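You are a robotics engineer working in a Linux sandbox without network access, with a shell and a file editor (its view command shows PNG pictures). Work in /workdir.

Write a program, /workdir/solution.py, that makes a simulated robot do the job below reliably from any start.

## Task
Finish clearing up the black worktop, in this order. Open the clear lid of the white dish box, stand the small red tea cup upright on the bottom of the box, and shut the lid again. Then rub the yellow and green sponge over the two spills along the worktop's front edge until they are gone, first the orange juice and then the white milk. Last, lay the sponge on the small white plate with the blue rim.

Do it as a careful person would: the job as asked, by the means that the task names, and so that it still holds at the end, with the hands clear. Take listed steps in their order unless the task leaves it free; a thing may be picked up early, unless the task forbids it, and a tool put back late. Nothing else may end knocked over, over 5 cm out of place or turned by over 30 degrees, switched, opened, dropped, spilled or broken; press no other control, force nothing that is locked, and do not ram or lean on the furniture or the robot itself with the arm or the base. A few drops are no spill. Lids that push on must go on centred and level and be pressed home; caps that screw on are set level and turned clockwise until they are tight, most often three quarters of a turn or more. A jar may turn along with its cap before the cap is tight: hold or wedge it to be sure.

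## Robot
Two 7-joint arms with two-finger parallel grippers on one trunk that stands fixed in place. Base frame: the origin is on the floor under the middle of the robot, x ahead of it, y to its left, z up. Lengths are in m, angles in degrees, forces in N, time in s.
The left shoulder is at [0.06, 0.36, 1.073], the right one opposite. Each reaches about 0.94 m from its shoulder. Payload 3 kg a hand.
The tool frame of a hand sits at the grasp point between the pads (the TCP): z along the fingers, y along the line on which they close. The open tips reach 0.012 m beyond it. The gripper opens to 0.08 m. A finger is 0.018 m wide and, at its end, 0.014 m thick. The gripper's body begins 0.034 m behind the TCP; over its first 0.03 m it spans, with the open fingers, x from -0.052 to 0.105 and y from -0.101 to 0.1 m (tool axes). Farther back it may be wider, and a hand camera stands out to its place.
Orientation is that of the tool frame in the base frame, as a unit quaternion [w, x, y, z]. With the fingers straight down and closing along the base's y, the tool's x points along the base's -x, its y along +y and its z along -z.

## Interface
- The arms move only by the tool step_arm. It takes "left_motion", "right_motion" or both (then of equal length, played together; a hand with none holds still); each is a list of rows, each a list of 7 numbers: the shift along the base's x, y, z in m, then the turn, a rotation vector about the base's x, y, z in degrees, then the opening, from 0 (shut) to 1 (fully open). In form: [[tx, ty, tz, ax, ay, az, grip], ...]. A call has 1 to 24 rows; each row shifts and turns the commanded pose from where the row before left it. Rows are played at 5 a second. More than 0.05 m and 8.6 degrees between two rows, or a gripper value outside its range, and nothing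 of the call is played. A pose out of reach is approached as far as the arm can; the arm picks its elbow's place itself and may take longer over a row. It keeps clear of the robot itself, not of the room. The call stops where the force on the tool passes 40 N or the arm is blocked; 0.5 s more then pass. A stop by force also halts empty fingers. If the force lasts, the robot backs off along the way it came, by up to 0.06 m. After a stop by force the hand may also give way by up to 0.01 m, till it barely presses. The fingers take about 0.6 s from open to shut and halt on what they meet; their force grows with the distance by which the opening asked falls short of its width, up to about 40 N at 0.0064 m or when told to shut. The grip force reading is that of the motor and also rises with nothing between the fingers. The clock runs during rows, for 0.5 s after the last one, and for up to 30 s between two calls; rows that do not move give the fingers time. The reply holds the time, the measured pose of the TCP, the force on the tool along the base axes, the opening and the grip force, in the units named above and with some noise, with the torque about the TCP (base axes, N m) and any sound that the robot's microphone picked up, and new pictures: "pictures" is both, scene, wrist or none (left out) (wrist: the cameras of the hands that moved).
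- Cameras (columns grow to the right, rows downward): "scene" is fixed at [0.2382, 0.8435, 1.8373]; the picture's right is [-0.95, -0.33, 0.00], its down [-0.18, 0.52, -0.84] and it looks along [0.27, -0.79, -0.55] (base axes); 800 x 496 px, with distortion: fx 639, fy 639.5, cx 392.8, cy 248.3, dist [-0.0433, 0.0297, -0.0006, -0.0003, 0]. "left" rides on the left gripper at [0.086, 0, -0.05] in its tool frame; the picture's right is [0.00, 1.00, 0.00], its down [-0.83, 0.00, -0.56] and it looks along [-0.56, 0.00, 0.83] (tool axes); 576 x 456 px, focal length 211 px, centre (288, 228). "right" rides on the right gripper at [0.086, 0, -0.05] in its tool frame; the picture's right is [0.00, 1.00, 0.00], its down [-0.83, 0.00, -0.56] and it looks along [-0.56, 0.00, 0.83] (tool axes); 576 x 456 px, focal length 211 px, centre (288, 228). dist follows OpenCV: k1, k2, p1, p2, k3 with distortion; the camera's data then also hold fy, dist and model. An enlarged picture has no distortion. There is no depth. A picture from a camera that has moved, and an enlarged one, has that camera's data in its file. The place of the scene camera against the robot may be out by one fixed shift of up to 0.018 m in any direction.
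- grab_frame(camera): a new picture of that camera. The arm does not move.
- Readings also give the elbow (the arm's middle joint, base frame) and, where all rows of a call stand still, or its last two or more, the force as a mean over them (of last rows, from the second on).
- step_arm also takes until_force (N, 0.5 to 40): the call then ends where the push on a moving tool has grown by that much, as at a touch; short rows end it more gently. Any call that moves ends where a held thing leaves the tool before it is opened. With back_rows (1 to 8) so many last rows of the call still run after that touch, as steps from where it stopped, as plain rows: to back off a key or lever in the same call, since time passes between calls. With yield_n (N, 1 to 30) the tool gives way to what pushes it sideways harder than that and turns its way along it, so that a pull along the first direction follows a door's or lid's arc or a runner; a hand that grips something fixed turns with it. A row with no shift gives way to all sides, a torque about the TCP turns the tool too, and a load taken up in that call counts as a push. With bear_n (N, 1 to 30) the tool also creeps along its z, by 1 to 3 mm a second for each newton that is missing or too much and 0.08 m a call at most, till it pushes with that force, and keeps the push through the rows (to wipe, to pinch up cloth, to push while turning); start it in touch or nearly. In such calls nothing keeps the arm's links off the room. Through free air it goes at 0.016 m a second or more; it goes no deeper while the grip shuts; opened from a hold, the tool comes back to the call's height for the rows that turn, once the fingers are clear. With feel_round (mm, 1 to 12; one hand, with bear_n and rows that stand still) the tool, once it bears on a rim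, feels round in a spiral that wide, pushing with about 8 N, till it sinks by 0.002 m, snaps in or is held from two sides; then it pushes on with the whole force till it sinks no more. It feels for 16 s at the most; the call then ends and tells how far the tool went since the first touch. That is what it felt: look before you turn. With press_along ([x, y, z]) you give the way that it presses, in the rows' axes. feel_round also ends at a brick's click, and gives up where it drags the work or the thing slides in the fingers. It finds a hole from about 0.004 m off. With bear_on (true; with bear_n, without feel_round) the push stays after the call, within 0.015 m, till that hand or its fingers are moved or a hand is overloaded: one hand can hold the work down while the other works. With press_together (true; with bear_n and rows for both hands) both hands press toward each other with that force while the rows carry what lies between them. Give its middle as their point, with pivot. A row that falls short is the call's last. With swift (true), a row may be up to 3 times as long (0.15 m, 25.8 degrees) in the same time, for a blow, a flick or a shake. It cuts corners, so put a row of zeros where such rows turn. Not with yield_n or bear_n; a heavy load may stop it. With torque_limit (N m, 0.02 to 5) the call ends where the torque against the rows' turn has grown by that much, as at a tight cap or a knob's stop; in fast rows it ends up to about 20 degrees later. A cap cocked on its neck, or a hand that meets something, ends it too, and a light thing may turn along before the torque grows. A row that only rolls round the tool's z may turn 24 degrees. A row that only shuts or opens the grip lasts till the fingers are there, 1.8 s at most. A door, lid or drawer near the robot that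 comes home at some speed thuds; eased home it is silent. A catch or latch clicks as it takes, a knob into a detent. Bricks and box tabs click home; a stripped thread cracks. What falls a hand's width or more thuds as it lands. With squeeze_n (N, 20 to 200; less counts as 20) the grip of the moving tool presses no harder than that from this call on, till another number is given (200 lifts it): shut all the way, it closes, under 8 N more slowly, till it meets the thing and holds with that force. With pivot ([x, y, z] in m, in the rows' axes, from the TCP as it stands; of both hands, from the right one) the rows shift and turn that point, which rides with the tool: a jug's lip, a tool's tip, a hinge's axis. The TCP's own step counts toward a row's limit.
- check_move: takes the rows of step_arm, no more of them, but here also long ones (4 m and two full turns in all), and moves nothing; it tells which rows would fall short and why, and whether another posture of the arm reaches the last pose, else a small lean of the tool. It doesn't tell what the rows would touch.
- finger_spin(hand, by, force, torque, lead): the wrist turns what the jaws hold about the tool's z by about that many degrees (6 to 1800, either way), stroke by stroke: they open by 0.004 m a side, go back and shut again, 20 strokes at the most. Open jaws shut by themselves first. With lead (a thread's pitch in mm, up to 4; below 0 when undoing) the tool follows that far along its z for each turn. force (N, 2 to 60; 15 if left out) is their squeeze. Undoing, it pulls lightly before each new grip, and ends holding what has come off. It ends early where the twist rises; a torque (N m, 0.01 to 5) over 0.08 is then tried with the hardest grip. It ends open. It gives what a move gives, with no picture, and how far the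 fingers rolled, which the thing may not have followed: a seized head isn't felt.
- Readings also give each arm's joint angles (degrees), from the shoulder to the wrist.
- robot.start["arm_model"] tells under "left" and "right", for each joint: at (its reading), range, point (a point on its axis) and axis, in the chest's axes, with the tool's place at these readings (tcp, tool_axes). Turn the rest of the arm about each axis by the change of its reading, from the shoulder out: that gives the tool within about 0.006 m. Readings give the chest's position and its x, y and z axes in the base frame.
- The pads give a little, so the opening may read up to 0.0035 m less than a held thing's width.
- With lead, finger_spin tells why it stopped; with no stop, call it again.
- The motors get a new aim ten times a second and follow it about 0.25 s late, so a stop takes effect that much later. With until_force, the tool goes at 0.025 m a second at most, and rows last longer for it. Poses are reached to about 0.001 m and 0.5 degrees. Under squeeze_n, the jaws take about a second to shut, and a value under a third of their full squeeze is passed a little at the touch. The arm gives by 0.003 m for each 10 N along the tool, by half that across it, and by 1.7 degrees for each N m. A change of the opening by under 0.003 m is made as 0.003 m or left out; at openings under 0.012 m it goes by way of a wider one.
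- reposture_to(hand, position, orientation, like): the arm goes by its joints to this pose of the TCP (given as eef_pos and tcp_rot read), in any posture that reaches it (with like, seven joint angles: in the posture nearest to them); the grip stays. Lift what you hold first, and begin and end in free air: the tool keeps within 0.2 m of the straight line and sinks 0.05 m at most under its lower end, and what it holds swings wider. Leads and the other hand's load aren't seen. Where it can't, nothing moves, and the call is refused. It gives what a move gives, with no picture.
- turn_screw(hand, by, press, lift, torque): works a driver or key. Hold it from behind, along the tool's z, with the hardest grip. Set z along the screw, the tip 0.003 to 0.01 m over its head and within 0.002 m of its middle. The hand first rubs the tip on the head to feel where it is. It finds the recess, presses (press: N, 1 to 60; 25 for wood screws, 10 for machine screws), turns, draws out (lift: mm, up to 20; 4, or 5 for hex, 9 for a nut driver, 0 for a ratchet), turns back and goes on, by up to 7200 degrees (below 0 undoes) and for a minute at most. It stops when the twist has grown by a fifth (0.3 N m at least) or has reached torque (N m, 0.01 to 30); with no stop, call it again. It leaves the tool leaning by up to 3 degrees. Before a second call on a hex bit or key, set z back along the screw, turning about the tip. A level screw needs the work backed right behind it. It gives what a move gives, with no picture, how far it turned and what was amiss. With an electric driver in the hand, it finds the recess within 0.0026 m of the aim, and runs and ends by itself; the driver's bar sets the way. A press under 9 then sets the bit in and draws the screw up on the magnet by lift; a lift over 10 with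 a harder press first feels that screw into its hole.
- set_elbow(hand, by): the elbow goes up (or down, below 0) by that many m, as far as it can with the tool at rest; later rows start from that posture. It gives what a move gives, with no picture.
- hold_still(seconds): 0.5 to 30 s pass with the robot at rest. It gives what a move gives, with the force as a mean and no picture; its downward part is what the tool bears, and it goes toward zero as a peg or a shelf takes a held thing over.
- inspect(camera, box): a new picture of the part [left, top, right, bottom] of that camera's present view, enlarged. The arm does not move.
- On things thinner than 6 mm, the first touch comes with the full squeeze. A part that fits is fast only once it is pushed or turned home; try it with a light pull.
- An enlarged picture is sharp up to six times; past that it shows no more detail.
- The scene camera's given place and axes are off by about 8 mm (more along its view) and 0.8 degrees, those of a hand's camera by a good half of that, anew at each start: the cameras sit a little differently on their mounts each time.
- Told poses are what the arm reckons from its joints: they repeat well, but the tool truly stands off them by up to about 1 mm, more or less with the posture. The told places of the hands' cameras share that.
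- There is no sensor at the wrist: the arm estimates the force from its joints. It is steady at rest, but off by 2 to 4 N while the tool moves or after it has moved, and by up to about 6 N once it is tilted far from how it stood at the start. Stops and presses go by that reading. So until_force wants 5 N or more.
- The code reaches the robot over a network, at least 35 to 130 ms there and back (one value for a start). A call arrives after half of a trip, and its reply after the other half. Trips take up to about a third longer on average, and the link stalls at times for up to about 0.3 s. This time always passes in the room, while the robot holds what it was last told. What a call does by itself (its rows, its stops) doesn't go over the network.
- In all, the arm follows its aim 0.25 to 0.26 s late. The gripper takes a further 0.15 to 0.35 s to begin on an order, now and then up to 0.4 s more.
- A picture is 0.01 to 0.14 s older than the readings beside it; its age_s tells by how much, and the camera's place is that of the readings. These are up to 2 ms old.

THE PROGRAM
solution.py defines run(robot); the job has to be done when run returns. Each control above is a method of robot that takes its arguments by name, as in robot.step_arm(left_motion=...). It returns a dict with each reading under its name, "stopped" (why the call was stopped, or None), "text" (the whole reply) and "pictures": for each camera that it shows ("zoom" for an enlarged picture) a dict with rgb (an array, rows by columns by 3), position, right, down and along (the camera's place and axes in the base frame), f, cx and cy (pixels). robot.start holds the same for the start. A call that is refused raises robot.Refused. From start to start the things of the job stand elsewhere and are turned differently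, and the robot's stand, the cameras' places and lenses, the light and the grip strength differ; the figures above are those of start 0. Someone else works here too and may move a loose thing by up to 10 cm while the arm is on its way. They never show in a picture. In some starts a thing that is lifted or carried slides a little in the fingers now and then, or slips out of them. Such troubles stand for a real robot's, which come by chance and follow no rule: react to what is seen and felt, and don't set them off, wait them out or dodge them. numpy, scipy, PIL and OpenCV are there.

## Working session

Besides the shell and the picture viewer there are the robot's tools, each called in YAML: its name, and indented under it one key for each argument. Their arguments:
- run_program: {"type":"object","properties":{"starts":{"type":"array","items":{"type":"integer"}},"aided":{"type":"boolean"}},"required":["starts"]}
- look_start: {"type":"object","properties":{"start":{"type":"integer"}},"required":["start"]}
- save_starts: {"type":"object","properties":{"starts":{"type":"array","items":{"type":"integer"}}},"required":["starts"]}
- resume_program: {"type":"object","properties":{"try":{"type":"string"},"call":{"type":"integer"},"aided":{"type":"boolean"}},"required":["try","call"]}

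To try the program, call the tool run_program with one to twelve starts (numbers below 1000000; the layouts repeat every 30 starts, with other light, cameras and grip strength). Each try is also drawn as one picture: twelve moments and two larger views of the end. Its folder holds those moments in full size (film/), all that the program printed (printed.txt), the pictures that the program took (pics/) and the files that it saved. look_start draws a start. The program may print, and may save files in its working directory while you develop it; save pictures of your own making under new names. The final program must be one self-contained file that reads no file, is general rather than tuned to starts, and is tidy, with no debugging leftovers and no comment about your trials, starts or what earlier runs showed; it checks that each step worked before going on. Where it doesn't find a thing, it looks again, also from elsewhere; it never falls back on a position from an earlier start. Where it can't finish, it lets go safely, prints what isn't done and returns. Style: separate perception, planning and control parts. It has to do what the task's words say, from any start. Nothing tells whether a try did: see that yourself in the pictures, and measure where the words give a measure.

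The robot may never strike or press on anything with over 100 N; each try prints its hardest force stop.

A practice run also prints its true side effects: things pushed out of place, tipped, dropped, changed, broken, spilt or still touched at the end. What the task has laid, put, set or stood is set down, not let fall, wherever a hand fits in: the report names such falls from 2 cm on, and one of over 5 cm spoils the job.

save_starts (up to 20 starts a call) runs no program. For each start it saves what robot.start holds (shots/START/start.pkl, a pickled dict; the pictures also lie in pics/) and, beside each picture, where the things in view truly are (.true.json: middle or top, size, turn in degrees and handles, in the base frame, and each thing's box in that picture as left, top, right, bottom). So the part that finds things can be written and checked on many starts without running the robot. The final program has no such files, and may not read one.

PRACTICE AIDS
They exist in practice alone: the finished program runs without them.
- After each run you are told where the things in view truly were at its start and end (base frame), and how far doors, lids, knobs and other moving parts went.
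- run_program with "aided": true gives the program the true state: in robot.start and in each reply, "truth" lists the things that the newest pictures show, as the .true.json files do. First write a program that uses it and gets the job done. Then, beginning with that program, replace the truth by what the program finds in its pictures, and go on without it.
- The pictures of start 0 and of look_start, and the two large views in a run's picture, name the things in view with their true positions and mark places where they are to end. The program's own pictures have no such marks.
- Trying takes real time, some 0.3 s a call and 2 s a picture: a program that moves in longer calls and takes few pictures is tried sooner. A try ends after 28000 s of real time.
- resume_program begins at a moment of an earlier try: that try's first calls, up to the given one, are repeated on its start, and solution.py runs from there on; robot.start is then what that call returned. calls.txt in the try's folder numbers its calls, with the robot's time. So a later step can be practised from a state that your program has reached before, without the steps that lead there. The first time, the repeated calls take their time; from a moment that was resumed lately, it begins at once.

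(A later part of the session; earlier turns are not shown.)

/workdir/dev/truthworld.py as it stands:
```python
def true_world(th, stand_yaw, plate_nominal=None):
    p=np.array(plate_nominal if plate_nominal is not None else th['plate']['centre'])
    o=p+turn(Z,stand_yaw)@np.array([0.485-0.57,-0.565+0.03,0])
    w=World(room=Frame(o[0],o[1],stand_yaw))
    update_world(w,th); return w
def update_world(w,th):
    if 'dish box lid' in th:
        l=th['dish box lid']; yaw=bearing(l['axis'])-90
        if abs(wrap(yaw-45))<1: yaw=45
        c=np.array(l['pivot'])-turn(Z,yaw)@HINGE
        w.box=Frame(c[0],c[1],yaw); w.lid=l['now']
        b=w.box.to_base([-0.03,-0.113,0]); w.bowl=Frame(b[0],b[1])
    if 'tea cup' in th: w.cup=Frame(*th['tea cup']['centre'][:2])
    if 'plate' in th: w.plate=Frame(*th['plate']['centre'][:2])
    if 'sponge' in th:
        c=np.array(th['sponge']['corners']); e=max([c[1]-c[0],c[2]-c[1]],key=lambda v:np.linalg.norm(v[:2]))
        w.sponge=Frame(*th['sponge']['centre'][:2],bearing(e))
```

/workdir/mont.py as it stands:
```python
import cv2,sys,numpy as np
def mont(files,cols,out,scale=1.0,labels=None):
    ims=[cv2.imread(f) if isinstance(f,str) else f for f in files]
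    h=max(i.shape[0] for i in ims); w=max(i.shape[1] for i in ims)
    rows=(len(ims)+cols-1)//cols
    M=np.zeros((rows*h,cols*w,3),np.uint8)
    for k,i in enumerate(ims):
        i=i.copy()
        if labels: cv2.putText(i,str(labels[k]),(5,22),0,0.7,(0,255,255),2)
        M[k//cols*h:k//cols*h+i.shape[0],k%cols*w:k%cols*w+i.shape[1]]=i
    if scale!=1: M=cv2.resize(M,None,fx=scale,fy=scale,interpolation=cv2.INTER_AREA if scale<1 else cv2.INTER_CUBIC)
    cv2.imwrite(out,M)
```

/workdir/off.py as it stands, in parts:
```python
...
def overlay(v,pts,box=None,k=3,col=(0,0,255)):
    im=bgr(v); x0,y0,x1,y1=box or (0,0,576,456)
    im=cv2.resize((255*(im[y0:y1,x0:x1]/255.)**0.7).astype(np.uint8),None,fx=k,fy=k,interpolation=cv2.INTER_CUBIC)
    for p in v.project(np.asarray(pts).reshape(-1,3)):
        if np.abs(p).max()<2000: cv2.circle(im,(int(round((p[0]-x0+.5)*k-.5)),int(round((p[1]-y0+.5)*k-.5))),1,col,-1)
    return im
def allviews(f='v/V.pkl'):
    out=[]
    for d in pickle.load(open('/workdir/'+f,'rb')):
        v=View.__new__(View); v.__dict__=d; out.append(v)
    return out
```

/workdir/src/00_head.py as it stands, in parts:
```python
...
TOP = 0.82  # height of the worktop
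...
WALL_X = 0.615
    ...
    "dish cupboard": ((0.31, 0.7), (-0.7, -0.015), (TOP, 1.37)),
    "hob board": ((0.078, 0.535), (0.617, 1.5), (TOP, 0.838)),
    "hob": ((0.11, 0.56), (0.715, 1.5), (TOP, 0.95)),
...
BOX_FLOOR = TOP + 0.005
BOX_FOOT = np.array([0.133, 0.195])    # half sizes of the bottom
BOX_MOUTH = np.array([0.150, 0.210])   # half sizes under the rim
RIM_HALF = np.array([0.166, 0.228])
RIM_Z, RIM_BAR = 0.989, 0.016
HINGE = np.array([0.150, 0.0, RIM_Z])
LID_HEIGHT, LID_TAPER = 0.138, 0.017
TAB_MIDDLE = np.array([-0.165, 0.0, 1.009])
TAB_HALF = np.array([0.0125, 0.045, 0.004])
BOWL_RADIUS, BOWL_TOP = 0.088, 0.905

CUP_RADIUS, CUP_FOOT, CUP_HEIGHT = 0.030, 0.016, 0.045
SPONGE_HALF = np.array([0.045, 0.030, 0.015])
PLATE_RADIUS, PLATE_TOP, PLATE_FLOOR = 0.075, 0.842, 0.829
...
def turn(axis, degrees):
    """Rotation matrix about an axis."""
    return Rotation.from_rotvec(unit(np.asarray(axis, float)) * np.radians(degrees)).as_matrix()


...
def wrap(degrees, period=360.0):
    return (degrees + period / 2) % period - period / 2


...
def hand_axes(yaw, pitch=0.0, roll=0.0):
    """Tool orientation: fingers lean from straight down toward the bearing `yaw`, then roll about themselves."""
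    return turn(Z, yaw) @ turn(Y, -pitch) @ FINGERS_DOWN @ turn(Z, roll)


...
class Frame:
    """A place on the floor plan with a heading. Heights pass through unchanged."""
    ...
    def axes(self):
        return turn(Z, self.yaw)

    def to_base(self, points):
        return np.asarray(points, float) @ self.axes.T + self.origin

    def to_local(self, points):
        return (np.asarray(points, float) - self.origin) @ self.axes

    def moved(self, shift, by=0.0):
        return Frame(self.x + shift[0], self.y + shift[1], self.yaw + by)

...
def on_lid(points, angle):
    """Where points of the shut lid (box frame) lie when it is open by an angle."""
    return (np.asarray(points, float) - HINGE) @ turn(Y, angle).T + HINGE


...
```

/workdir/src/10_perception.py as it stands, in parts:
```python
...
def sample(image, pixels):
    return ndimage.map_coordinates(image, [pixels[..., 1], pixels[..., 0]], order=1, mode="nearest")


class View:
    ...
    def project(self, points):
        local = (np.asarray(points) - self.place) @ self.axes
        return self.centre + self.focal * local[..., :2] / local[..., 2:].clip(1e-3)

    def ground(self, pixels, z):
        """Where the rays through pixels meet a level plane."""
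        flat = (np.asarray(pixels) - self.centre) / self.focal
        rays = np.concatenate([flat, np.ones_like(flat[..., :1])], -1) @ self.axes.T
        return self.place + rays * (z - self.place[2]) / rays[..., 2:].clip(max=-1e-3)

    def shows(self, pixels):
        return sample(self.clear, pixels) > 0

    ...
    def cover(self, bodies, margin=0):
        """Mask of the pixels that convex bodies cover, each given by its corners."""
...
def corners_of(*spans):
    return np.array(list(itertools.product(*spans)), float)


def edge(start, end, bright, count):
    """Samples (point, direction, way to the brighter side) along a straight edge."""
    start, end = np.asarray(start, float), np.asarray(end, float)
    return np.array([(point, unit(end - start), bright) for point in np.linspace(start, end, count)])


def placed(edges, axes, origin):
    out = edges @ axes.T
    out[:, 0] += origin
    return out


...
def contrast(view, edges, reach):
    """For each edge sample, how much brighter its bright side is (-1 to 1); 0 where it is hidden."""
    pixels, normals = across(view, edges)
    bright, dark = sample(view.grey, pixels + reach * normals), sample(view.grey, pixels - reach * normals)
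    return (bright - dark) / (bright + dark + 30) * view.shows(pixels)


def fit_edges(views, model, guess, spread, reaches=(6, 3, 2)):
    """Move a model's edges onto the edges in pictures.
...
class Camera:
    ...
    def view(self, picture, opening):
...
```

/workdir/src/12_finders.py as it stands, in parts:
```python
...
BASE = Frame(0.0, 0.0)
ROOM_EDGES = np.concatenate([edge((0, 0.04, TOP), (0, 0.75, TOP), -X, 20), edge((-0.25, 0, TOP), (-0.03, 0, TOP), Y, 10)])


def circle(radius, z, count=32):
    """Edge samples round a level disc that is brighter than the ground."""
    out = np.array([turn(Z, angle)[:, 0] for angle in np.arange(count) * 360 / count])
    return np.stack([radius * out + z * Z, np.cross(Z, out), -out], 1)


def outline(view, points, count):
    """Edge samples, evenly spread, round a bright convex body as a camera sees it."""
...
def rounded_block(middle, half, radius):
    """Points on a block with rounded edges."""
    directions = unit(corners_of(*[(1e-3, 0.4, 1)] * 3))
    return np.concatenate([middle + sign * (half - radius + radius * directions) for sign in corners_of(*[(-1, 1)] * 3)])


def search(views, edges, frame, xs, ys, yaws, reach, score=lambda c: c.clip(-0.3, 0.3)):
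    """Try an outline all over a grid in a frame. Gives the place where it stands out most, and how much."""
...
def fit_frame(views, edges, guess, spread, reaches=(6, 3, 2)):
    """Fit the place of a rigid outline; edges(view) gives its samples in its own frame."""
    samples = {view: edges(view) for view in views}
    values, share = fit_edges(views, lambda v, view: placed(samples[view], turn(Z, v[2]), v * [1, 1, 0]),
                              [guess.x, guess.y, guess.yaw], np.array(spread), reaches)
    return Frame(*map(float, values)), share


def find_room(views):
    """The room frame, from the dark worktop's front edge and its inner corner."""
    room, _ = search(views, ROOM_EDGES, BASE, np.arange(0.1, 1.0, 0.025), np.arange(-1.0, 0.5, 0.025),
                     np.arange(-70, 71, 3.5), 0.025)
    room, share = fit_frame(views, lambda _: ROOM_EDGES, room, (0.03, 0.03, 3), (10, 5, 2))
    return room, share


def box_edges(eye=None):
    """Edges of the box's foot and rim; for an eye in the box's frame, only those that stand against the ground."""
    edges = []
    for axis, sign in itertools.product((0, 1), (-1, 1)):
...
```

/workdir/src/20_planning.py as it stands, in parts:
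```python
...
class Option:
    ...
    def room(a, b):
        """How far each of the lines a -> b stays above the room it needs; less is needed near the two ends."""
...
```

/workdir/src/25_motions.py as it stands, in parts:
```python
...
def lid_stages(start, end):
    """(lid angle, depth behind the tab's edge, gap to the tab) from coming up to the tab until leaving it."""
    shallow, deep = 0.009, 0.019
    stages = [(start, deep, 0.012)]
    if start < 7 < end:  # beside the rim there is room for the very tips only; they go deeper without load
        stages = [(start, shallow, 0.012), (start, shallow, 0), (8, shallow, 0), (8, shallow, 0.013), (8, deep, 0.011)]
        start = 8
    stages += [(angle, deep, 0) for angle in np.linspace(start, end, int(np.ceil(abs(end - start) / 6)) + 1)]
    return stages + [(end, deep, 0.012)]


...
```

```bash
cd /workdir && python3 - <<'E'
p='/workdir/src/00_head.py'; s=open(p).read()
for a,b in [("((0.078, 0.535), (0.617, 1.5), (TOP, 0.838))","((0.078, 0.535), (0.615, 1.5), (TOP, 0.833))"),
("BOX_FOOT = np.array([0.133, 0.195])    #","BOX_FOOT = np.array([0.135, 0.202])    #"),("[0.150, 0.210]","[0.150, 0.217]"),("[0.166, 0.228]","[0.162, 0.229]"),
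("TAB_MIDDLE = np.array([-0.165, 0.0, 1.009])","TAB_MIDDLE = np.array([-0.1605, 0.0, 1.009])"),("BOWL_RADIUS, BOWL_TOP = 0.088, 0.905","BOWL_RADIUS, BOWL_TOP = 0.092, 0.902")]:
    assert a in s,a; s=s.replace(a,b)
open(p,'w').write(s)
p='/workdir/src/25_motions.py'; s=open(p).read()
s=s.replace("shallow, deep = 0.009, 0.019","shallow, deep = 0.008, 0.017")
open(p,'w').write(s)
p='/workdir/src/12_finders.py'; s=open(p).read()
s=s.replace('''ROOM_EDGES = np.concatenate([edge((0, 0.04, TOP), (0, 0.75, TOP), -X, 20), edge((-0.25, 0, TOP), (-0.03, 0, TOP), Y, 10)])
''','''ROOM_EDGES = np.concatenate([edge((0, 0.04, TOP), (0, 0.75, TOP), -X, 20),
                             edge((-0.25, -0.004, TOP - 0.03), (-0.03, -0.004, TOP - 0.03), Y, 10)])
BOARD_EDGE = edge((0.2, 0.615, TOP + 0.01), (0.5, 0.615, TOP + 0.01), Y, 14)
''')
s=s.replace('''    room, share = fit_frame(views, lambda _: ROOM_EDGES, room, (0.03, 0.03, 3), (10, 5, 2))
    return room, share
''','''    room, share = fit_frame(views, lambda _: ROOM_EDGES, room, (0.03, 0.03, 3), (10, 5, 2))
    return refine_room(views, room) if share > 0.4 else None


def refine_room(views, room):
    return fit_frame(views, lambda _: np.concatenate([ROOM_EDGES, BOARD_EDGE]), room, (0.003, 0.003, 0.2), (4, 2))[0]
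''')
s+='''

def refine_box(views, box, reaches=(6, 3, 2)):
    """The box's place, fitted anew from where it was; None if it is not there."""
    fitted, share = fit_frame(views, lambda view: box_edges(box.to_local(view.place)), box, (0.01, 0.01, 1), reaches)
    return fitted if share > 0.4 else None


TAB_POINTS = rounded_block(TAB_MIDDLE, TAB_HALF, 0.003)


def tab_score(views, box, angle):
    """How well the white tab stands out where it would be with the lid at an angle (-1 to 1)."""
    points = box.to_base(on_lid(TAB_POINTS, angle))
    return np.mean([(contrast(view, outline(view, points, 40), 2.5) / 0.05).clip(-1, 1) for view in views])
'''
open(p,'w').write(s)
E
cat > t8.py <<'E'
from off import *
V=allviews()
np.set_printoptions(precision=2,legacy='1.25')
A=np.arange(0,83,1.)
for v in V:
    if v.tag in('survey','tab','tab after') and v.run!='start17':
        b=refine_box([v],v.world.box); e=v.world.box.to_local(b.origin)[:2]*1000 if b else None
        b=b or v.world.box
        s=np.array([tab_score([v],b,a) for a in A]); k=s.argmax(); 
        print(v.run,v.tag,v.world.lid,e,'best',A[k],s[k].round(2),'other',s[abs(A-A[k])>6].max().round(2),'flip',tab_score([v],b.moved((0,0),180),0).round(2))
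S=[v for v in V if v.tag=='start']
for n in range(30):
    vs=S[2*n:2*n+2]; w=vs[0].world; b=refine_box(vs,w.box); r=refine_room(vs,w.room)
    print(n,(w.room.to_local(r.origin)[:2]*1000).round(),(w.box.to_local(b.origin)[:2]*1000).round(),tab_score(vs,b,0).round(2),tab_score(vs,b.moved((0,0),180),0).round(2),max(tab_score(vs,b,a) for a in A[8::2]).round(2),end=' | ' if n%2==0 else '\n')
E
python3 t8.py
```

```text
start12 survey -0.0 [-5.03 -2.  ] best 2.0 1.0 other 0.45 flip -0.47
start12 tab -0.0 [-1.07 -2.73] best 0.0 0.99 other 0.02 flip -0.02
start12 tab after 76.5 None best 76.0 1.0 other 0.52 flip 0.0
start12 survey 76.5 [-4.4  -1.61] best 73.0 1.0 other 0.67 flip -0.3
start12 survey 76.5 [-3.77 -2.  ] best 73.0 1.0 other 0.89 flip -0.09
start12 tab 76.5 None best 76.0 0.97 other 0.04 flip 0.0
start12 tab after -0.0 [-1.86 -3.44] best 1.0 0.59 other 0.26 flip 0.08
start12 survey -0.0 [-4.23 -2.01] best 2.0 0.99 other 0.59 flip -0.43
start12 survey -0.0 [-4.51 -1.58] best 2.0 0.99 other 0.7 flip -0.17
start13 survey -0.0 [-1.41 -0.85] best 1.0 1.0 other 0.44 flip -0.55
start13 tab -0.0 [ 0.12 -2.14] best 0.0 0.75 other 0.16 flip -0.04
start13 tab after 76.4 None best 75.0 1.0 other 0.43 flip 0.0
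start13 survey 76.4 [-2.   -1.25] best 74.0 1.0 other 0.58 flip -0.34
start13 survey 76.4 [-1.54 -0.8 ] best 75.0 1.0 other 0.59 flip -0.45
start13 tab 76.4 None best 76.0 1.0 other 0.1 flip 0.0
start13 tab after -0.0 [-0.53 -1.33] best 5.0 0.59 other 0.19 flip -0.13
start13 survey -0.0 [-2.21 -0.56] best 1.0 1.0 other 0.7 flip -0.27
start13 survey -0.0 [-2.13 -0.74] best 1.0 1.0 other 0.71 flip -0.4
start3 survey -0.0 [-2.18  4.11] best 1.0 1.0 other 0.63 flip -0.43
start3 tab -0.0 [2.01 0.46] best 2.0 0.43 other 0.1 flip -0.12
start3 tab after 76.4 None best 76.0 0.98 other 0.29 flip 0.0
start3 survey 76.4 [-2.06  3.38] best 74.0 1.0 other 0.96 flip -0.41
start3 survey 76.4 [-1.86  3.6 ] best 74.0 1.0 other 0.95 flip -0.33
start3 tab 76.4 None best 78.0 0.87 other 0.08 flip 0.0
start3 tab after -0.0 [ 0.88 -8.84] best 7.0 0.41 other 0.12 flip 0.0
start3 survey -0.0 [-1.83  4.03] best 1.0 0.99 other 0.65 flip -0.54
0 [-0. -1.] [-1. -1.] 0.95 -0.25 0.45 | 1 [-1.  1.] [-5.  4.] 0.95 -0.36 0.29
2 [-0. -0.] [-3. -1.] 0.97 -0.24 0.39 | 3 [-4.  5.] [-4.  7.] 0.98 -0.25 0.11
4 [5. 3.] [-1.  2.] 0.96 -0.16 0.3 | 5 [-2.  2.] [-6.  1.] 0.63 -0.16 0.29
6 [ 0. -1.] [-3. -1.] 0.94 -0.25 0.25 | 7 [3. 2.] [ 1. -2.] 0.95 -0.03 0.21
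8 [ 1. -6.] [ 0. -4.] 0.94 -0.23 0.28 | 9 [ 2. -1.] [ 2. -3.] 0.55 0.56 0.03
10 [-0. -2.] [5. 3.] 0.92 0.01 0.38 | 11 [-1.  0.] [-4.  2.] 0.79 -0.25 0.38
12 [1. 1.] [-6. -1.] 0.86 -0.43 0.38 | 13 [ 1. -1.] [-3.  1.] 0.96 -0.11 0.28
14 [2. 2.] [-3.  1.] 0.87 -0.24 0.4 | 15 [2. 1.] [-1.  1.] 0.93 -0.21 0.4
16 [ 2. -3.] [-6. -6.] 0.87 -0.44 0.28 | 17 [-2. -2.] [-0. -8.] 0.94 -0.28 0.52
18 [4. 1.] [3. 5.] 0.87 -0.16 0.2 | 19 [-3.  4.] [-8.  7.] 0.88 -0.15 0.15
20 [-1.  3.] [-4.  5.] 0.94 -0.09 0.13 | 21 [ 0. -0.] [-4.  5.] 0.91 -0.21 0.17
22 [2. 1.] [-5.  1.] 0.95 -0.31 0.25 | 23 [-2.  1.] [-1.  4.] 0.95 -0.26 0.36
24 [1. 0.] [-1.  2.] 0.94 -0.5 0.22 | 25 [ 3. -0.] [-0.  5.] 0.92 -0.33 0.29
26 [1. 0.] [-0. -1.] 0.93 -0.21 0.28 | 27 [ 1. -5.] [-0. -6.] 0.95 -0.24 0.23
28 [-0.  3.] [-2.  5.] 0.94 -0.32 0.32 | 29 [-2. -0.] [-4.  4.] 0.92 -0.11 0.36
```

```bash
cd /workdir && cat > t8.py <<'E'
from off import *
V=allviews()
np.set_printoptions(precision=2,legacy='1.25')
S={}
def add(k,v,pts):
    px=v.project(pts); ok=v.shows(px)
    if ok.mean()<0.9: return
    hsv=cv2.cvtColor(cv2.GaussianBlur(v.rgb,(0,0),0.8),cv2.COLOR_RGB2HSV)
    c=hsv[px[ok,1].round().astype(int),px[ok,0].round().astype(int)]; c[:,0]=wrap(c[:,0]-100)+100
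    S.setdefault(k,[]).append(np.median(c,0))
for v in V:
    w=v.world
    if v.tag in('start','over cup','at cup') or (v.tag=='survey' and w.room.to_local(w.cup.origin)[0]<0.12):
        add('cup',v,w.cup.to_base(circle(0.018,TOP+0.036)[:,0]))
    if v.tag=='cup placed': add('cup in box',v,w.cup.to_base(circle(0.018,TOP+0.04)[:,0]))
    if v.tag in('sponge','over sponge','slid','over sponge to slide','laid') or (v.tag=='start' and w.box.to_local(v.place)[1]>0.25):
        add('green',v,w.sponge.to_base(circle(0.015,TOP+0.03)[:,0]))
    if v.tag=='sponge held': add('yellow',v,v.tcp+circle(0.003,0)[:,0]+v.tool@hand_axes(0,v_p:=14).T@np.array([-0.045,0,-0.008]))
    if v.tag in('start','over cup'):
        add('juice',v,w.room.to_base(circle(0.015,TOP)[:,0]+[0.065,0.15,0])); add('milk',v,w.room.to_base(circle(0.015,TOP)[:,0]+[0.065,0.385,0]))
        add('top',v,w.room.to_base(circle(0.02,TOP)[:,0]+[0.135,0.28,0])); add('board',v,w.room.to_base(circle(0.02,TOP)[:,0]+[0.2,0.66,0]))
    if v.tag in('start','plate','over plate'):
        add('plate',v,w.plate.to_base(circle(0.02,0.83)[:,0])); add('ring '+v.tag,v,w.plate.to_base(circle(0.066,0.840)[:,0]))
for k,x in S.items(): x=np.array(x); print(k,len(x),np.percentile(x,[0,10,50,90,100],axis=0).T.round(2).tolist())
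E
python3 t8.py
```

```text
cup 76 [[1.33, 1.78, 2.51, 3.18, 5.12], [0.58, 0.7, 0.79, 0.88, 0.93], [42.98, 55.77, 75.03, 91.86, 111.11]]
juice 64 [[24.22, 25.38, 25.97, 26.87, 27.49], [0.5, 0.52, 0.55, 0.58, 0.63], [93.88, 106.36, 128.57, 150.12, 187.38]]
milk 64 [[-49.93, -34.29, 232.24, 256.72, 267.21], [0.01, 0.01, 0.02, 0.05, 0.07], [117.26, 138.37, 163.14, 184.87, 231.0]]
top 64 [[2.92, 9.67, 42.35, 49.7, 84.2], [0.06, 0.1, 0.16, 0.48, 0.74], [12.25, 18.94, 24.42, 46.98, 81.39]]
board 62 [[34.58, 35.51, 37.55, 39.03, 39.62], [0.18, 0.2, 0.23, 0.25, 0.26], [54.01, 68.65, 82.33, 93.84, 112.75]]
cup in box 4 [[2.21, 2.23, 2.49, 2.93, 3.03], [0.95, 0.95, 0.95, 0.95, 0.95], [34.09, 35.01, 39.96, 44.79, 45.67]]
green 47 [[119.06, 123.88, 127.35, 130.96, 132.61], [0.33, 0.37, 0.42, 0.47, 0.51], [40.85, 58.25, 75.46, 89.47, 111.79]]
yellow 3 [[44.48, 44.73, 45.72, 46.24, 46.37], [0.57, 0.58, 0.6, 0.62, 0.62], [134.22, 134.66, 136.42, 143.33, 145.06]]
plate 66 [[-71.02, -26.53, 24.65, 38.59, 264.15], [0.01, 0.02, 0.04, 0.06, 0.17], [129.75, 170.74, 206.22, 237.6, 264.81]]
ring plate 3 [[219.61, 219.76, 220.4, 221.15, 221.33], [0.32, 0.33, 0.38, 0.39, 0.4], [81.75, 86.11, 103.56, 110.99, 112.84]]
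ring over plate 3 [[44.97, 79.38, 217.02, 218.19, 218.48], [0.5, 0.51, 0.55, 0.58, 0.59], [86.42, 88.53, 96.98, 114.2, 118.51]]
ring start 60 [[-3.93, 218.68, 239.54, 248.47, 256.6], [0.02, 0.03, 0.06, 0.11, 0.16], [112.17, 131.91, 160.04, 187.89, 202.72]]
```

```bash
cd /workdir && python3 - <<'E'
p='/workdir/src/12_finders.py'; s=open(p).read()
a=s.index('TAB_POINTS =')
s=s[:a]+'''TAB_POINTS = rounded_block(TAB_MIDDLE, TAB_HALF, 0.003)


def tab_score(views, box, angle):
    """How well the white tab stands out, on its sides and its ends, with the lid at an angle (-1 to 1)."""
    scores = []
    for view in views:
        edges = outline(view, box.to_base(on_lid(TAB_POINTS, angle)), 60)
        marks, sides = (contrast(view, edges, 2.5) / 0.08).clip(-1, 1), np.abs(edges[:, 1] @ box.axes[:, 1]) > 0.7
        scores.append(min(marks[sides].mean(), marks[~sides].mean()) if 0 < sides.mean() < 1 else 0.0)
    return np.mean(scores)


def find_lid(views, box, angles=np.arange(0.0, 83.0)):
    """The angle of the lid, from its tab; None if the tab is not seen."""
    scores = np.array([tab_score(views, box, angle) for angle in angles])
    if scores.max() < 0.3:
        return None
    angle = np.median(angles[(scores > scores.max() - 0.05) & (np.abs(angles - angles[scores.argmax()]) < 6)])
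    samples = {view: outline(view, box.to_base(on_lid(TAB_POINTS, angle)), 40) for view in views}
    hinge = box.to_base(HINGE)

    def model(values, view):
        swing = turn(box.axes[:, 1], values[0] - angle)
        return placed(samples[view], swing, hinge - swing @ hinge)

    return max(float(fit_edges(views, model, [angle], np.array([2.0]), (3, 2))[0][0]), 0.0)


def find_box(views, room):
    """The box, with the side on which the lid has its tab."""
    box, _ = search(views, box_edges()[::2], room, np.arange(0.1, 0.5, 0.02), np.arange(-0.1, 0.9, 0.02),
                    np.arange(-90, 90, 5), 0.012, lambda c: c.clip(0, 0.3))
    box = refine_box(views, box, (8, 4, 2))
    return box and max((box, box.moved((0, 0), 180)),
                       key=lambda box: max(tab_score(views, box, angle) for angle in np.arange(0, 83, 2)))


def find_bowl(view, box):
    """The bowl in the box: white on white, so either side of its rim may be the brighter."""
    return search([view], circle(BOWL_RADIUS, BOWL_TOP, 48), box, np.arange(-0.055, 0.056, 0.003),
                  np.arange(-0.125, 0.126, 0.003), [0], 0.004, lambda c: np.abs(c).clip(0, 0.05))[0]


def find_plate(views, room):
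    rim = circle(PLATE_RADIUS, PLATE_TOP)
    plate, _ = search(views, rim, room, np.arange(0.03, 0.55, 0.008), np.arange(-0.1, 0.85, 0.008), [0], 0.007)
    plate, share = fit_frame(views, lambda _: rim, plate, (0.01, 0.01, 1e-3), (8, 4, 2))

    def blueness(radius):
        points = plate.to_base(circle(radius, PLATE_TOP - 0.002)[:, 0])
        return np.mean([sample(view.rgb[..., 2] - view.rgb[..., 0], view.project(points)) for view in views])

    return plate if share > 0.35 and blueness(PLATE_RADIUS - 0.009) > blueness(PLATE_RADIUS - 0.03) + 1 else None


COLOURS = {"red": (2, 12, 0.45), "orange": (26, 8, 0.35), "yellow": (47, 10, 0.35), "green": (125, 35, 0.2)}
DIRECTIONS = circle(1, 0, 36)[:, 0, :2]


def coloured(rgb, name):
    """How strongly each pixel has a colour, which is given by its hue, its spread and its least saturation."""
    hue, saturation, value = np.moveaxis(cv2.cvtColor(cv2.GaussianBlur(rgb, (0, 0), 0.7), cv2.COLOR_RGB2HSV), 2, 0)
    middle, spread, least = COLOURS[name]
    return saturation * value * ((np.abs(wrap(hue - middle)) < spread) & (saturation > least) & (saturation * value > 8))


def largest_patch(mask):
    labels, count = ndimage.label(mask)
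    return labels == 1 + np.bincount(labels[mask], minlength=2)[1:].argmax()


def patches(view, *names):
    """Masks of the patches that hold the first colour and may hold the others, without their faint reflections."""
    strengths = [coloured(view.rgb, name) * view.clear for name in names]
    labels, _ = ndimage.label(ndimage.binary_closing(sum(strengths) > 0, iterations=2))
    sizes = np.bincount(labels[strengths[0] > 0], minlength=1)
    for label in 1 + np.flatnonzero(sizes[1:] > 20):
        parts = [strength * (labels == label) for strength in strengths]
        firm = sum(part > 0.35 * np.percentile(part[part > 0], 80) for part in parts if part.any()) > 0
        yield largest_patch(ndimage.binary_closing(firm, iterations=2) | firm)


def silhouette_gaps(view, mask):
    """A function that tells, in each direction, by how many pixels a body's points stand out over a patch."""
    pixels = np.argwhere(mask & ~ndimage.binary_erosion(mask))[:, ::-1]
    reach = pixels @ DIRECTIONS.T
    uncut = view.shows(pixels[reach.argmax(0)] + 3 * DIRECTIONS)

    def gaps(points):
        over = (view.project(points) @ DIRECTIONS.T).max(0) - reach.max(0)
        return np.where(uncut, over, over.clip(max=0)) / max(uncut.mean(), 0.1)

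    return gaps


@dataclass
class Sighting:
    place: Frame
    stance: str
    error: float  # mean distance between the outline that is seen and the one that is expected


def fit_body(view, mask, stances, floor):
    """Where and how a thing stands, from its patch. stances: name -> (points on a floor at 0, headings to try)."""
    gaps, middle, sightings = silhouette_gaps(view, mask), np.argwhere(mask).mean(0)[::-1], []
    for (stance, (body, yaws)) in stances.items():
        body = body + floor * Z
        guess = view.ground(middle, body[:, 2].mean())
        for yaw in yaws:
            fit = optimize.least_squares(lambda v: gaps(Frame(*v).to_base(body)), [*guess[:2], yaw], loss="soft_l1",
                                         x_scale=(0.001, 0.001, 1), max_nfev=20, diff_step=1e-5)
            scale = (guess - view.place) @ view.axes[:, 2] / view.focal
            sightings.append(Sighting(Frame(*map(float, fit.x)), stance, np.abs(fit.fun).mean() * scale))
    return min(sightings, key=lambda sighting: sighting.error)


CUP_POINTS = np.concatenate([circle(CUP_FOOT, 0)[:, 0], circle(CUP_RADIUS, CUP_HEIGHT)[:, 0]])
CUP_LYING = turn(Y, 90 - np.degrees(np.arctan2(CUP_RADIUS - CUP_FOOT, CUP_HEIGHT)))  # mouth toward x
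CUP_STANCES = {
    "upright": (CUP_POINTS, [0]),
    "upside down": (CUP_POINTS * [1, 1, -1] + CUP_HEIGHT * Z, [0]),
    "lying": ((CUP_POINTS - CUP_FOOT * X) @ CUP_LYING.T - 0.03 * X, np.arange(0, 360, 60)),
}
SPONGE_STANCES = {"flat": (rounded_block(SPONGE_HALF[2] * Z, SPONGE_HALF, 0.005), np.arange(0, 180, 45))}


def find_thing(view, world, colours, stances):
    """The best sighting of a coloured thing on the worktop or in the box; None if there is none."""
    sightings = []
    for mask in patches(view, *colours):
        middle = np.argwhere(mask).mean(0)[::-1]
        spot = view.ground(middle, TOP + 0.02)
        x, y, _ = world.room.to_local(spot)
        if -0.03 < x < WALL_X and -0.3 < y < 0.9:
            boxed = (np.abs(world.box.to_local(spot)[:2]) < BOX_FOOT).all()
            sightings.append(fit_body(view, mask, stances, BOX_FLOOR if boxed else TOP))
    return min((s for s in sightings if s.error < 0.008), key=lambda s: s.error, default=None)


def find_cup(view, world):
    return find_thing(view, world, ["red"], CUP_STANCES)


def find_sponge(view, world):
    return find_thing(view, world, ["green", "yellow"], SPONGE_STANCES)
'''
open(p,'w').write(s)
E
cat > t8.py <<'E'
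from off import *
V=allviews()
np.set_printoptions(precision=1,legacy='1.25')
def rep(s,t): return None if s is None else (s.stance[:3],((s.place.origin-t.origin)[:2]*1000).round().astype(int).tolist(),round(wrap(s.place.yaw-t.yaw,180)),round(s.error*1000,1))
R={}
for v in V:
    w=v.world; t=time.time()
    if v.tag in('survey','tab','tab after'):
        a=find_lid([v],refine_box([v],w.box) or w.box); R.setdefault('lid '+v.tag,[]).append((round(w.lid),a and round(a-w.lid,1)))
    if v.tag=='in box': R.setdefault('bowl',[]).append((find_bowl(v,w.box).origin-w.bowl.origin)[:2]*1000)
    if v.tag in('survey','over cup','at cup','cup placed','start'): R.setdefault('cup '+v.tag,[]).append(rep(find_cup(v,w),w.cup))
    if v.tag in('sponge','over sponge','slid','over sponge to slide','laid','start'): R.setdefault('sponge '+v.tag,[]).append(rep(find_sponge(v,w),w.sponge))
    if v.tag in('survey','plate','over plate','laid','start'):
        p=find_plate([v],w.room); R.setdefault('plate '+v.tag,[]).append(p and ((p.origin-w.plate.origin)[:2]*1000).round().astype(int).tolist())
for k,x in R.items(): print(k,str(x).replace(' ','').replace("'",''))
E
time python3 t8.py
```

```text
lid survey [(0,1.1),(76,-0.9),(76,-0.7),(0,1.0),(0,1.0),(0,0.7),(76,1.2),(76,0.7),(0,0.8),(0,0.7),(0,1.0),(76,1.2),(76,1.7),(0,1.0),(0,0.7),(0,1.0),(76,0.4),(76,0.3),(0,1.0)]
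cup survey [(upr,[-3,-2],-6,2.0),(upr,[-3,-2],-2,2.1),(lyi,[23,-10],-61,6.8),None,None,(upr,[-1,-1],-6,1.5),(upr,[-1,-1],6,1.5),(lyi,[21,1],4,6.2),None,None,(upr,[0,0],-17,1.7),(upr,[-1,0],-6,1.9),(lyi,[24,3],7,6.2),None,None,(upr,[-2,0],-4,1.8),(upr,[-2,-1],-3,1.8),(lyi,[18,19],-2,5.9),None]
plate survey [[-2,-4],[-2,-3],[-2,-4],[-2,-4],[-2,-3],[-2,-4],[-1,-3],[-1,-3],[-2,-3],[-1,-3],[-1,-1],[-1,-1],[-1,-1],[-1,-2],[-1,-1],[-3,-3],[-3,-3],[-3,-3],[-3,-2]]
lid tab [(0,0.3),(76,-0.4),(0,0.8),(76,-0.2),(0,1.5),(76,0.7),(0,None),(76,0.6)]
lid tab after [(76,0.3),(0,None),(76,-0.7),(0,4.6),(76,-0.2),(0,1.2),(76,-1.1),(0,None)]
bowl [array([-1.,-3.]),array([-1.,0.]),array([2.,0.]),array([-2.8,1.4])]
cup over cup [(upr,[-1,-1],-3,0.3),(upr,[-1,0],1,0.4),(upr,[0,0],-3,0.5),(upr,[-1,1],3,0.4)]
cup at cup [(upr,[-1,-1],2,2.4),(upr,[-1,0],1,1.9),(upr,[1,1],3,1.5),(upr,[0,1],-5,1.7)]
cup cup placed [(upr,[0,-1],-2,1.0),(upr,[0,0],2,0.7),(upr,[0,0],-2,0.7),(upr,[-1,1],1,1.1)]
sponge sponge [(fla,[-5,1],1,3.5),(fla,[-3,-1],3,3.5),None,(fla,[-3,0],2,4.0)]
sponge over sponge to slide [(fla,[-3,4],0,3.1),(fla,[1,-1],1,3.1),(fla,[2,5],3,4.0),(fla,[0,3],1,2.9)]
sponge slid [(fla,[1,4],0,2.8),(fla,[1,-3],2,3.1),(fla,[7,-1],-9,2.8),(fla,[-1,3],0,2.8)]
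sponge over sponge [(fla,[-3,2],-1,2.6),(fla,[-3,2],0,2.8),(fla,[-1,4],-1,3.1),(fla,[-3,4],0,2.9)]
plate plate [[-1,-1],[-1,-1],[0,1]]
plate over plate [None,[-1,0],[-1,1]]
sponge laid [(fla,[0,-1],2,4.4),(fla,[-1,0],2,4.8),(fla,[1,2],-1,4.7)]
plate laid [[-1,-1],[-1,0],[-1,1]]
cup start [(upr,[3,-2],23,2.5),(lyi,[2,-2],0,2.5),(lyi,[-5,-7],-13,1.8),(lyi,[-1,-1],50,3.0),(upr,[1,0],-23,1.6),(upr,[-2,-2],-5,2.0),(lyi,[3,2],36,1.1),(lyi,[-5,5],-16,2.1),(lyi,[1,-5],-5,2.3),(lyi,[9,3],-63,2.3),(lyi,[2,-5],-1,1.5),(upr,[-6,1],1,2.3),(lyi,[5,-4],80,1.8),(lyi,[0,0],-1,2.2),(lyi,[7,-1],82,1.6),(lyi,[5,2],1,2.5),(lyi,[11,1],-66,2.0),(upr,[7,-2],2,1.5),(lyi,[7,-4],89,2.3),(lyi,[-1,3],-25,3.5),(lyi,[3,-5],83,3.5),(lyi,[13,5],-44,2.9),(lyi,[4,-3],-86,3.0),(lyi,[10,-2],61,1.8),(lyi,[2,2],83,2.1),(lyi,[5,-5],-71,2.4),(upr,[-1,-3],-23,1.4),(upr,[-1,-2],6,2.3),(lyi,[4,3],73,1.7),(upr,[2,-1],-14,1.7),(lyi,[11,-5],-90,1.7),(lyi,[2,5],-4,2.3),(lyi,[-6,-8],-18,2.6),(lyi,[1,-2],61,2.5),(upr,[2,-5],-16,1.8),(lyi,[5,-5],54,2.3),(lyi,[11,-3],80,2.2),(lyi,[6,8],-57,2.7),(lyi,[-1,2],-70,1.7),(lyi,[1,-4],72,1.7),(upr,[1,1],-4,1.6),(upr,[-2,3],0,2.1),(upr,[1,-5],10,3.7),(lyi,[2,4],-45,1.6),(lyi,[-3,-6],-29,1.6),(upr,[-1,2],-6,1.7),(lyi,[0,-4],-1,1.6),(lyi,[5,-7],46,2.4),(lyi,[6,-4],81,1.7),(upr,[0,1],-16,2.1),(lyi,[4,0],-89,2.0),(lyi,[3,-4],34,2.6),(lyi,[5,-2],80,1.6),(lyi,[3,1],-1,1.9),(lyi,[8,-5],83,3.0),(lyi,[5,-4],-2,2.3),(upr,[0,0],-12,1.9),(lyi,[4,4],-79,2.1),(lyi,[-2,-5],2,1.9),(lyi,[3,-8],34,2.7)]
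sponge start [(fla,[2,-1],2,6.2),(fla,[0,-3],-2,5.5),(fla,[-7,-1],-1,5.5),(fla,[2,32],-74,7.2),(fla,[-1,0],0,4.3),None,(fla,[-6,6],1,5.7),(fla,[-10,3],5,4.2),(fla,[-3,4],-10,6.9),None,(fla,[0,1],5,3.7),None,(fla,[-2,-1],3,5.6),(fla,[-3,1],1,3.6),(fla,[-1,1],5,5.8),(fla,[5,4],-5,5.1),(fla,[0,-1],-4,6.0),(fla,[6,-7],-7,5.0),(fla,[-2,-4],-3,6.1),None,(fla,[-6,-4],-11,7.2),(fla,[12,12],40,5.7),(fla,[-6,-2],-2,6.5),(fla,[5,24],75,4.5),(fla,[-10,3],11,6.4),None,(fla,[-2,-3],-1,4.0),(fla,[-1,10],4,4.7),(fla,[-4,3],2,6.0),None,(fla,[5,-2],5,5.6),None,(fla,[-9,-5],8,7.0),None,(fla,[2,-6],0,5.0),None,(fla,[5,-1],-1,5.5),(fla,[1,4],0,5.7),(fla,[-11,-1],4,5.7),None,(fla,[-4,3],6,4.6),(fla,[-8,5],1,4.5),(fla,[-3,-5],-3,6.2),(fla,[-4,3],0,4.8),(fla,[-6,0],-4,7.3),None,(fla,[-3,4],-5,5.0),(fla,[3,12],34,5.6),(fla,[-1,-3],8,6.2),(fla,[5,26],-53,6.8),(fla,[-6,0],-3,4.8),(fla,[2,1],5,5.0),(fla,[-2,-1],-1,5.8),None,(fla,[-3,-3],-3,7.5),(fla,[6,10],-88,5.2),(fla,[-1,2],-5,6.4),None,(fla,[-5,1],10,6.0),(fla,[1,4],9,5.6)]
plate start [[2,-1],[0,-4],[-4,-1],[-4,3],[0,0],[-3,-4],[-4,4],[-6,-1],[0,1],[2,2],[0,1],[-8,0],[-1,-2],[-1,-3],[1,-1],[4,3],[3,0],[6,-6],[0,-3],[-1,-1],[-3,-3],[8,0],[-3,-2],[1,1],[-6,2],[-1,-4],[-1,-2],[-1,-3],[-2,3],[1,-2],[4,-3],[-2,2],[-5,-3],[2,-5],[1,-4],[-2,-1],[4,-2],[2,2],[-7,0],[-4,-1],[-2,1],[-5,2],[-1,-3],[-2,-1],[-3,-1],[-3,0],[-1,2],[-1,-3],[0,-3],[0,0],[-4,0],[2,-2],[0,-1],[2,-2],[4,-4],[6,-8],[-1,1],[-1,1],[-4,1],[1,-4]]
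real	0m25.078s
user	0m22.931s
sys	0m2.391s
```

```bash
cd /workdir && cat > t8.py <<'E'
from off import *
V=allviews(); ims=[]
def show(v,names,pts):
    c=v.project(pts).mean(0).astype(int); h=int(max(np.ptp(v.project(pts),axis=0).max()*0.8,20)); k=150/h
    x0,y0=max(c[0]-h,0),max(c[1]-h,0)
    im=overlay(v,pts[cv2.convexHull(v.project(pts).astype(np.float32),returnPoints=False)[:,0]],(x0,y0,x0+2*h,y0+2*h),k)
    for m in patches(v,*names):
        mm=cv2.resize(m[y0:y0+2*h,x0:x0+2*h].astype(np.uint8),im.shape[1::-1],interpolation=cv2.INTER_NEAREST)
        cv2.drawContours(im,cv2.findContours(mm,cv2.RETR_EXTERNAL,cv2.CHAIN_APPROX_NONE)[0],-1,(255,255,0),1)
    ims.append(im)
for v in V:
    if v.tag in('sponge','over sponge','laid') and v.run!='start3': show(v,['green','yellow'],v.world.sponge.to_base(SPONGE_STANCES['flat'][0]+(0.829 if v.tag=='laid' else TOP)*Z))
for v in V[:29]:
    if v.tag in('over cup','cup placed') or v is V[0]: show(v,['red'],v.world.cup.to_base(CUP_POINTS+TOP*Z))
mont(ims,6,'v/a.png')
E
python3 t8.py
```

```text
(no output)
```

View /workdir/v/a.png

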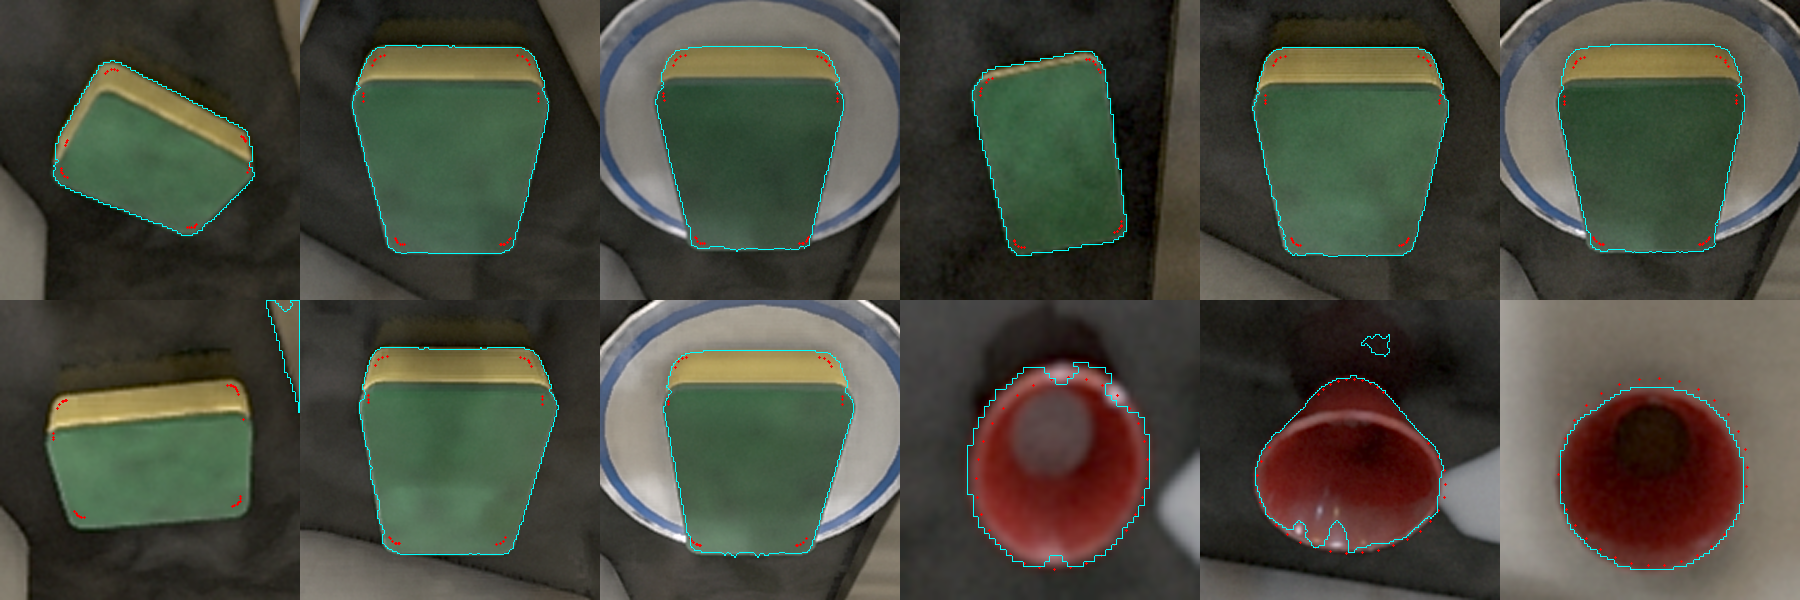

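```bash
cd /workdir && python3 - <<'E'
p='/workdir/src/12_finders.py'; s=open(p).read()
a=s.index('def largest_patch'); b=s.index('def silhouette_gaps')
s=s[:a]+'''def main_patch(mask, weights=None):
    """The largest connected part of a mask, or the one with most weight."""
    labels, _ = ndimage.label(mask)
    sizes = np.bincount(labels[mask], None if weights is None else weights[mask], minlength=2)
    return labels == 1 + sizes[1:].argmax()


def patches(view, *names):
    """Masks of the patches that hold the first colour and may hold the others, without their faint reflections."""
    strengths = [coloured(view.rgb, name) * view.clear for name in names]
    labels, _ = ndimage.label(ndimage.binary_closing(sum(strengths) > 0, iterations=2))
    sizes = np.bincount(labels[strengths[0] > 0], minlength=1)
    for label in 1 + np.flatnonzero(sizes[1:] > 20):
        parts = [strength * (labels == label) for strength in strengths]
        near = ndimage.distance_transform_edt(parts[0] == 0) < 1.5 * np.sqrt(sizes[label])
        firm = near & (sum(part > 0.35 * np.percentile(part[part > 0], 85) for part in parts if part.any()) > 0)
        yield main_patch(ndimage.binary_closing(firm, iterations=2) | firm, parts[0])


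'''+s[b:]
s=s.replace('"yellow": (47, 10, 0.35)','"yellow": (50, 9, 0.4)')
s=s.replace("over = (view.project(points) @ DIRECTIONS.T).max(0) - reach.max(0)","over = (view.project(points) @ DIRECTIONS.T).max(0) - reach.max(0) + 0.4")
s=s.replace("rounded_block(SPONGE_HALF[2] * Z, SPONGE_HALF, 0.005)","rounded_block((SPONGE_HALF[2] + 0.001) * Z, SPONGE_HALF + 0.0015, 0.003)")
s+='''

SPILLS = ("orange juice", "white milk")
STRIP = np.stack(np.meshgrid(np.arange(0.008, 0.2, 0.002), np.arange(-0.1, 0.61, 0.002), [TOP], indexing="ij"), -1)[:, :, 0]


def wet_strip(view, world):
    """The worktop's front strip from above: where it is bare, and where each kind of spill wets it."""
    bodies = [world.box.to_base(np.concatenate([corners_of(*np.outer(half + 0.004, (-1, 1)), [z]) for half, z in
                                                ((BOX_FOOT, TOP), (RIM_HALF, RIM_Z - RIM_BAR), (RIM_HALF, RIM_Z))]))]
    for thing, points in ((world.plate, np.concatenate([circle(PLATE_RADIUS + 0.003, z)[:, 0] for z in (0.015, 0.022)])),
                          (world.sponge, SPONGE_STANCES["flat"][0]), (world.cup, CUP_POINTS)):
        if thing:
            bodies.append(thing.to_base(points + TOP * Z))
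    pixels = view.project(world.room.to_base(STRIP))
    bare = sample(((view.clear > 0) & ~view.cover(bodies, 2)).astype(np.float32), pixels) > 0.99
    rgb = np.stack([sample(view.rgb[..., c], pixels) for c in range(3)], -1)
    ground = np.median(rgb[bare]) if bare.any() else 0.0
    pale = (rgb.min(2) > 2 * ground + 25) & (rgb.min(2) > 0.75 * rgb.max(2))
    orange = coloured(rgb, "orange") > 0.4 * ground + 14
    return bare, dict(zip(SPILLS, (orange & bare, pale & bare)))


def find_spill(view, world, name):
    """Points on the worktop that a spill covers."""
    wet = ndimage.binary_opening(wet_strip(view, world)[1][name], iterations=2)
    return world.room.to_base(STRIP[ndimage.binary_dilation(main_patch(wet))]) if wet.sum() > 50 else None


def find_rest(views, world, name):
    """What is left on and round a spill's place. A lamp's glare is not in the same place in two views; a spill is."""
    spill = world.room.to_local(world.spills[name])
    near = ((STRIP > spill.min(0) - 0.035) & (STRIP < spill.max(0) + 0.035)).all(2)
    strips = [wet_strip(view, world) for view in views]
    wet = near & np.any([wet[name] for _, wet in strips], 0)
    for bare, seen in strips:
        wet &= ndimage.binary_dilation(seen[name], iterations=2) | ~bare
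    return world.room.to_base(STRIP[wet])
'''
open(p,'w').write(s)
E
cat > t8.py <<'E'
from off import *
V=allviews()
np.set_printoptions(precision=1,legacy='1.25')
def rep(s,t): return None if s is None else (((s.place.origin-t.origin)[:2]*1000).round().astype(int).tolist(),round(wrap(s.place.yaw-t.yaw,180)),round(s.error*1000,1))
R={}; ims=[];lab=[]
for v in V:
    w=v.world; t=time.time()
    if v.tag in('sponge','over sponge','slid','over sponge to slide','laid'): R.setdefault('sponge '+v.tag,[]).append(rep(find_sponge(v,w),w.sponge))
    if v.tag=='start' and v.run<30 and w.room.to_local(v.place)[1]>0.4: R.setdefault('sponge start',[]).append(rep(find_sponge(v,w),w.sponge))
    if v.tag.startswith(('wiped','dried','survey')) and v.run in('start17','start13') or v.tag=='start' and v.run in (3,22):
        if v.tag.startswith(('wiped','dried')): w.sponge=None
        bare,wet=wet_strip(v,w); px=v.project(w.room.to_base(STRIP)); rgb=np.stack([sample(v.rgb[...,c],px) for c in (2,1,0)],-1)
        im=(255*(rgb/255).clip(0,1)**0.7).astype(np.uint8); im[~bare]//=3
        for n,c in zip(SPILLS,((0,0,255),(255,255,0))): cv2.drawContours(im,cv2.findContours(wet[n].astype(np.uint8),cv2.RETR_LIST,cv2.CHAIN_APPROX_NONE)[0],-1,c,1)
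        ims.append(im); lab.append(v.tag[:8])
for k,x in R.items(): print(k,str(x).replace(' ','').replace("'",''))
mont(ims,4,'v/a.png',1.2,lab)
E
time python3 t8.py
```

```text
sponge sponge [([-1,-1],0,0.6),([-1,-1],0,0.6),([1,0],0,0.6),([-2,1],1,0.5)]
sponge over sponge to slide [([0,0],-1,0.4),([-1,0],0,0.8),([0,1],-1,0.9),([-1,-1],0,0.4)]
sponge slid [([-1,1],0,0.4),([0,-1],0,1.5),([-1,1],0,2.7),([0,-1],-1,0.5)]
sponge over sponge [([0,-1],-1,0.5),([0,-1],0,0.4),([1,0],0,0.5),([-1,1],1,0.4)]
sponge laid [([4,-1],-1,1.5),([3,0],1,1.8),([6,2],-1,1.7)]
sponge start [([4,-1],0,1.0),([-5,-1],1,0.8),([0,0],1,0.9),([-5,6],-3,1.0),([0,4],-2,2.1),([0,2],-1,1.6),([-1,-2],2,0.7),([2,0],-1,1.2),([2,-1],1,1.5),([0,-3],1,1.4),([-5,-4],-2,2.5),([-4,-2],0,1.5),([-8,3],2,1.7),([-1,-3],0,1.1),([-2,2],0,1.0),([7,-2],1,1.2),([-5,-5],-1,1.8),([3,-6],0,1.1),([6,-1],0,1.0),([-10,-1],2,1.1),([-3,2],2,0.9),([-1,-4],-1,1.2),([-3,0],3,1.7),([-2,3],1,1.3),([0,-3],0,1.0),([-5,0],-1,0.7),([0,-1],-1,0.9),([-1,-3],-3,1.8),([1,2],0,1.1),([-3,2],1,1.3)]
real	0m6.150s
user	0m5.439s
sys	0m0.942s
```

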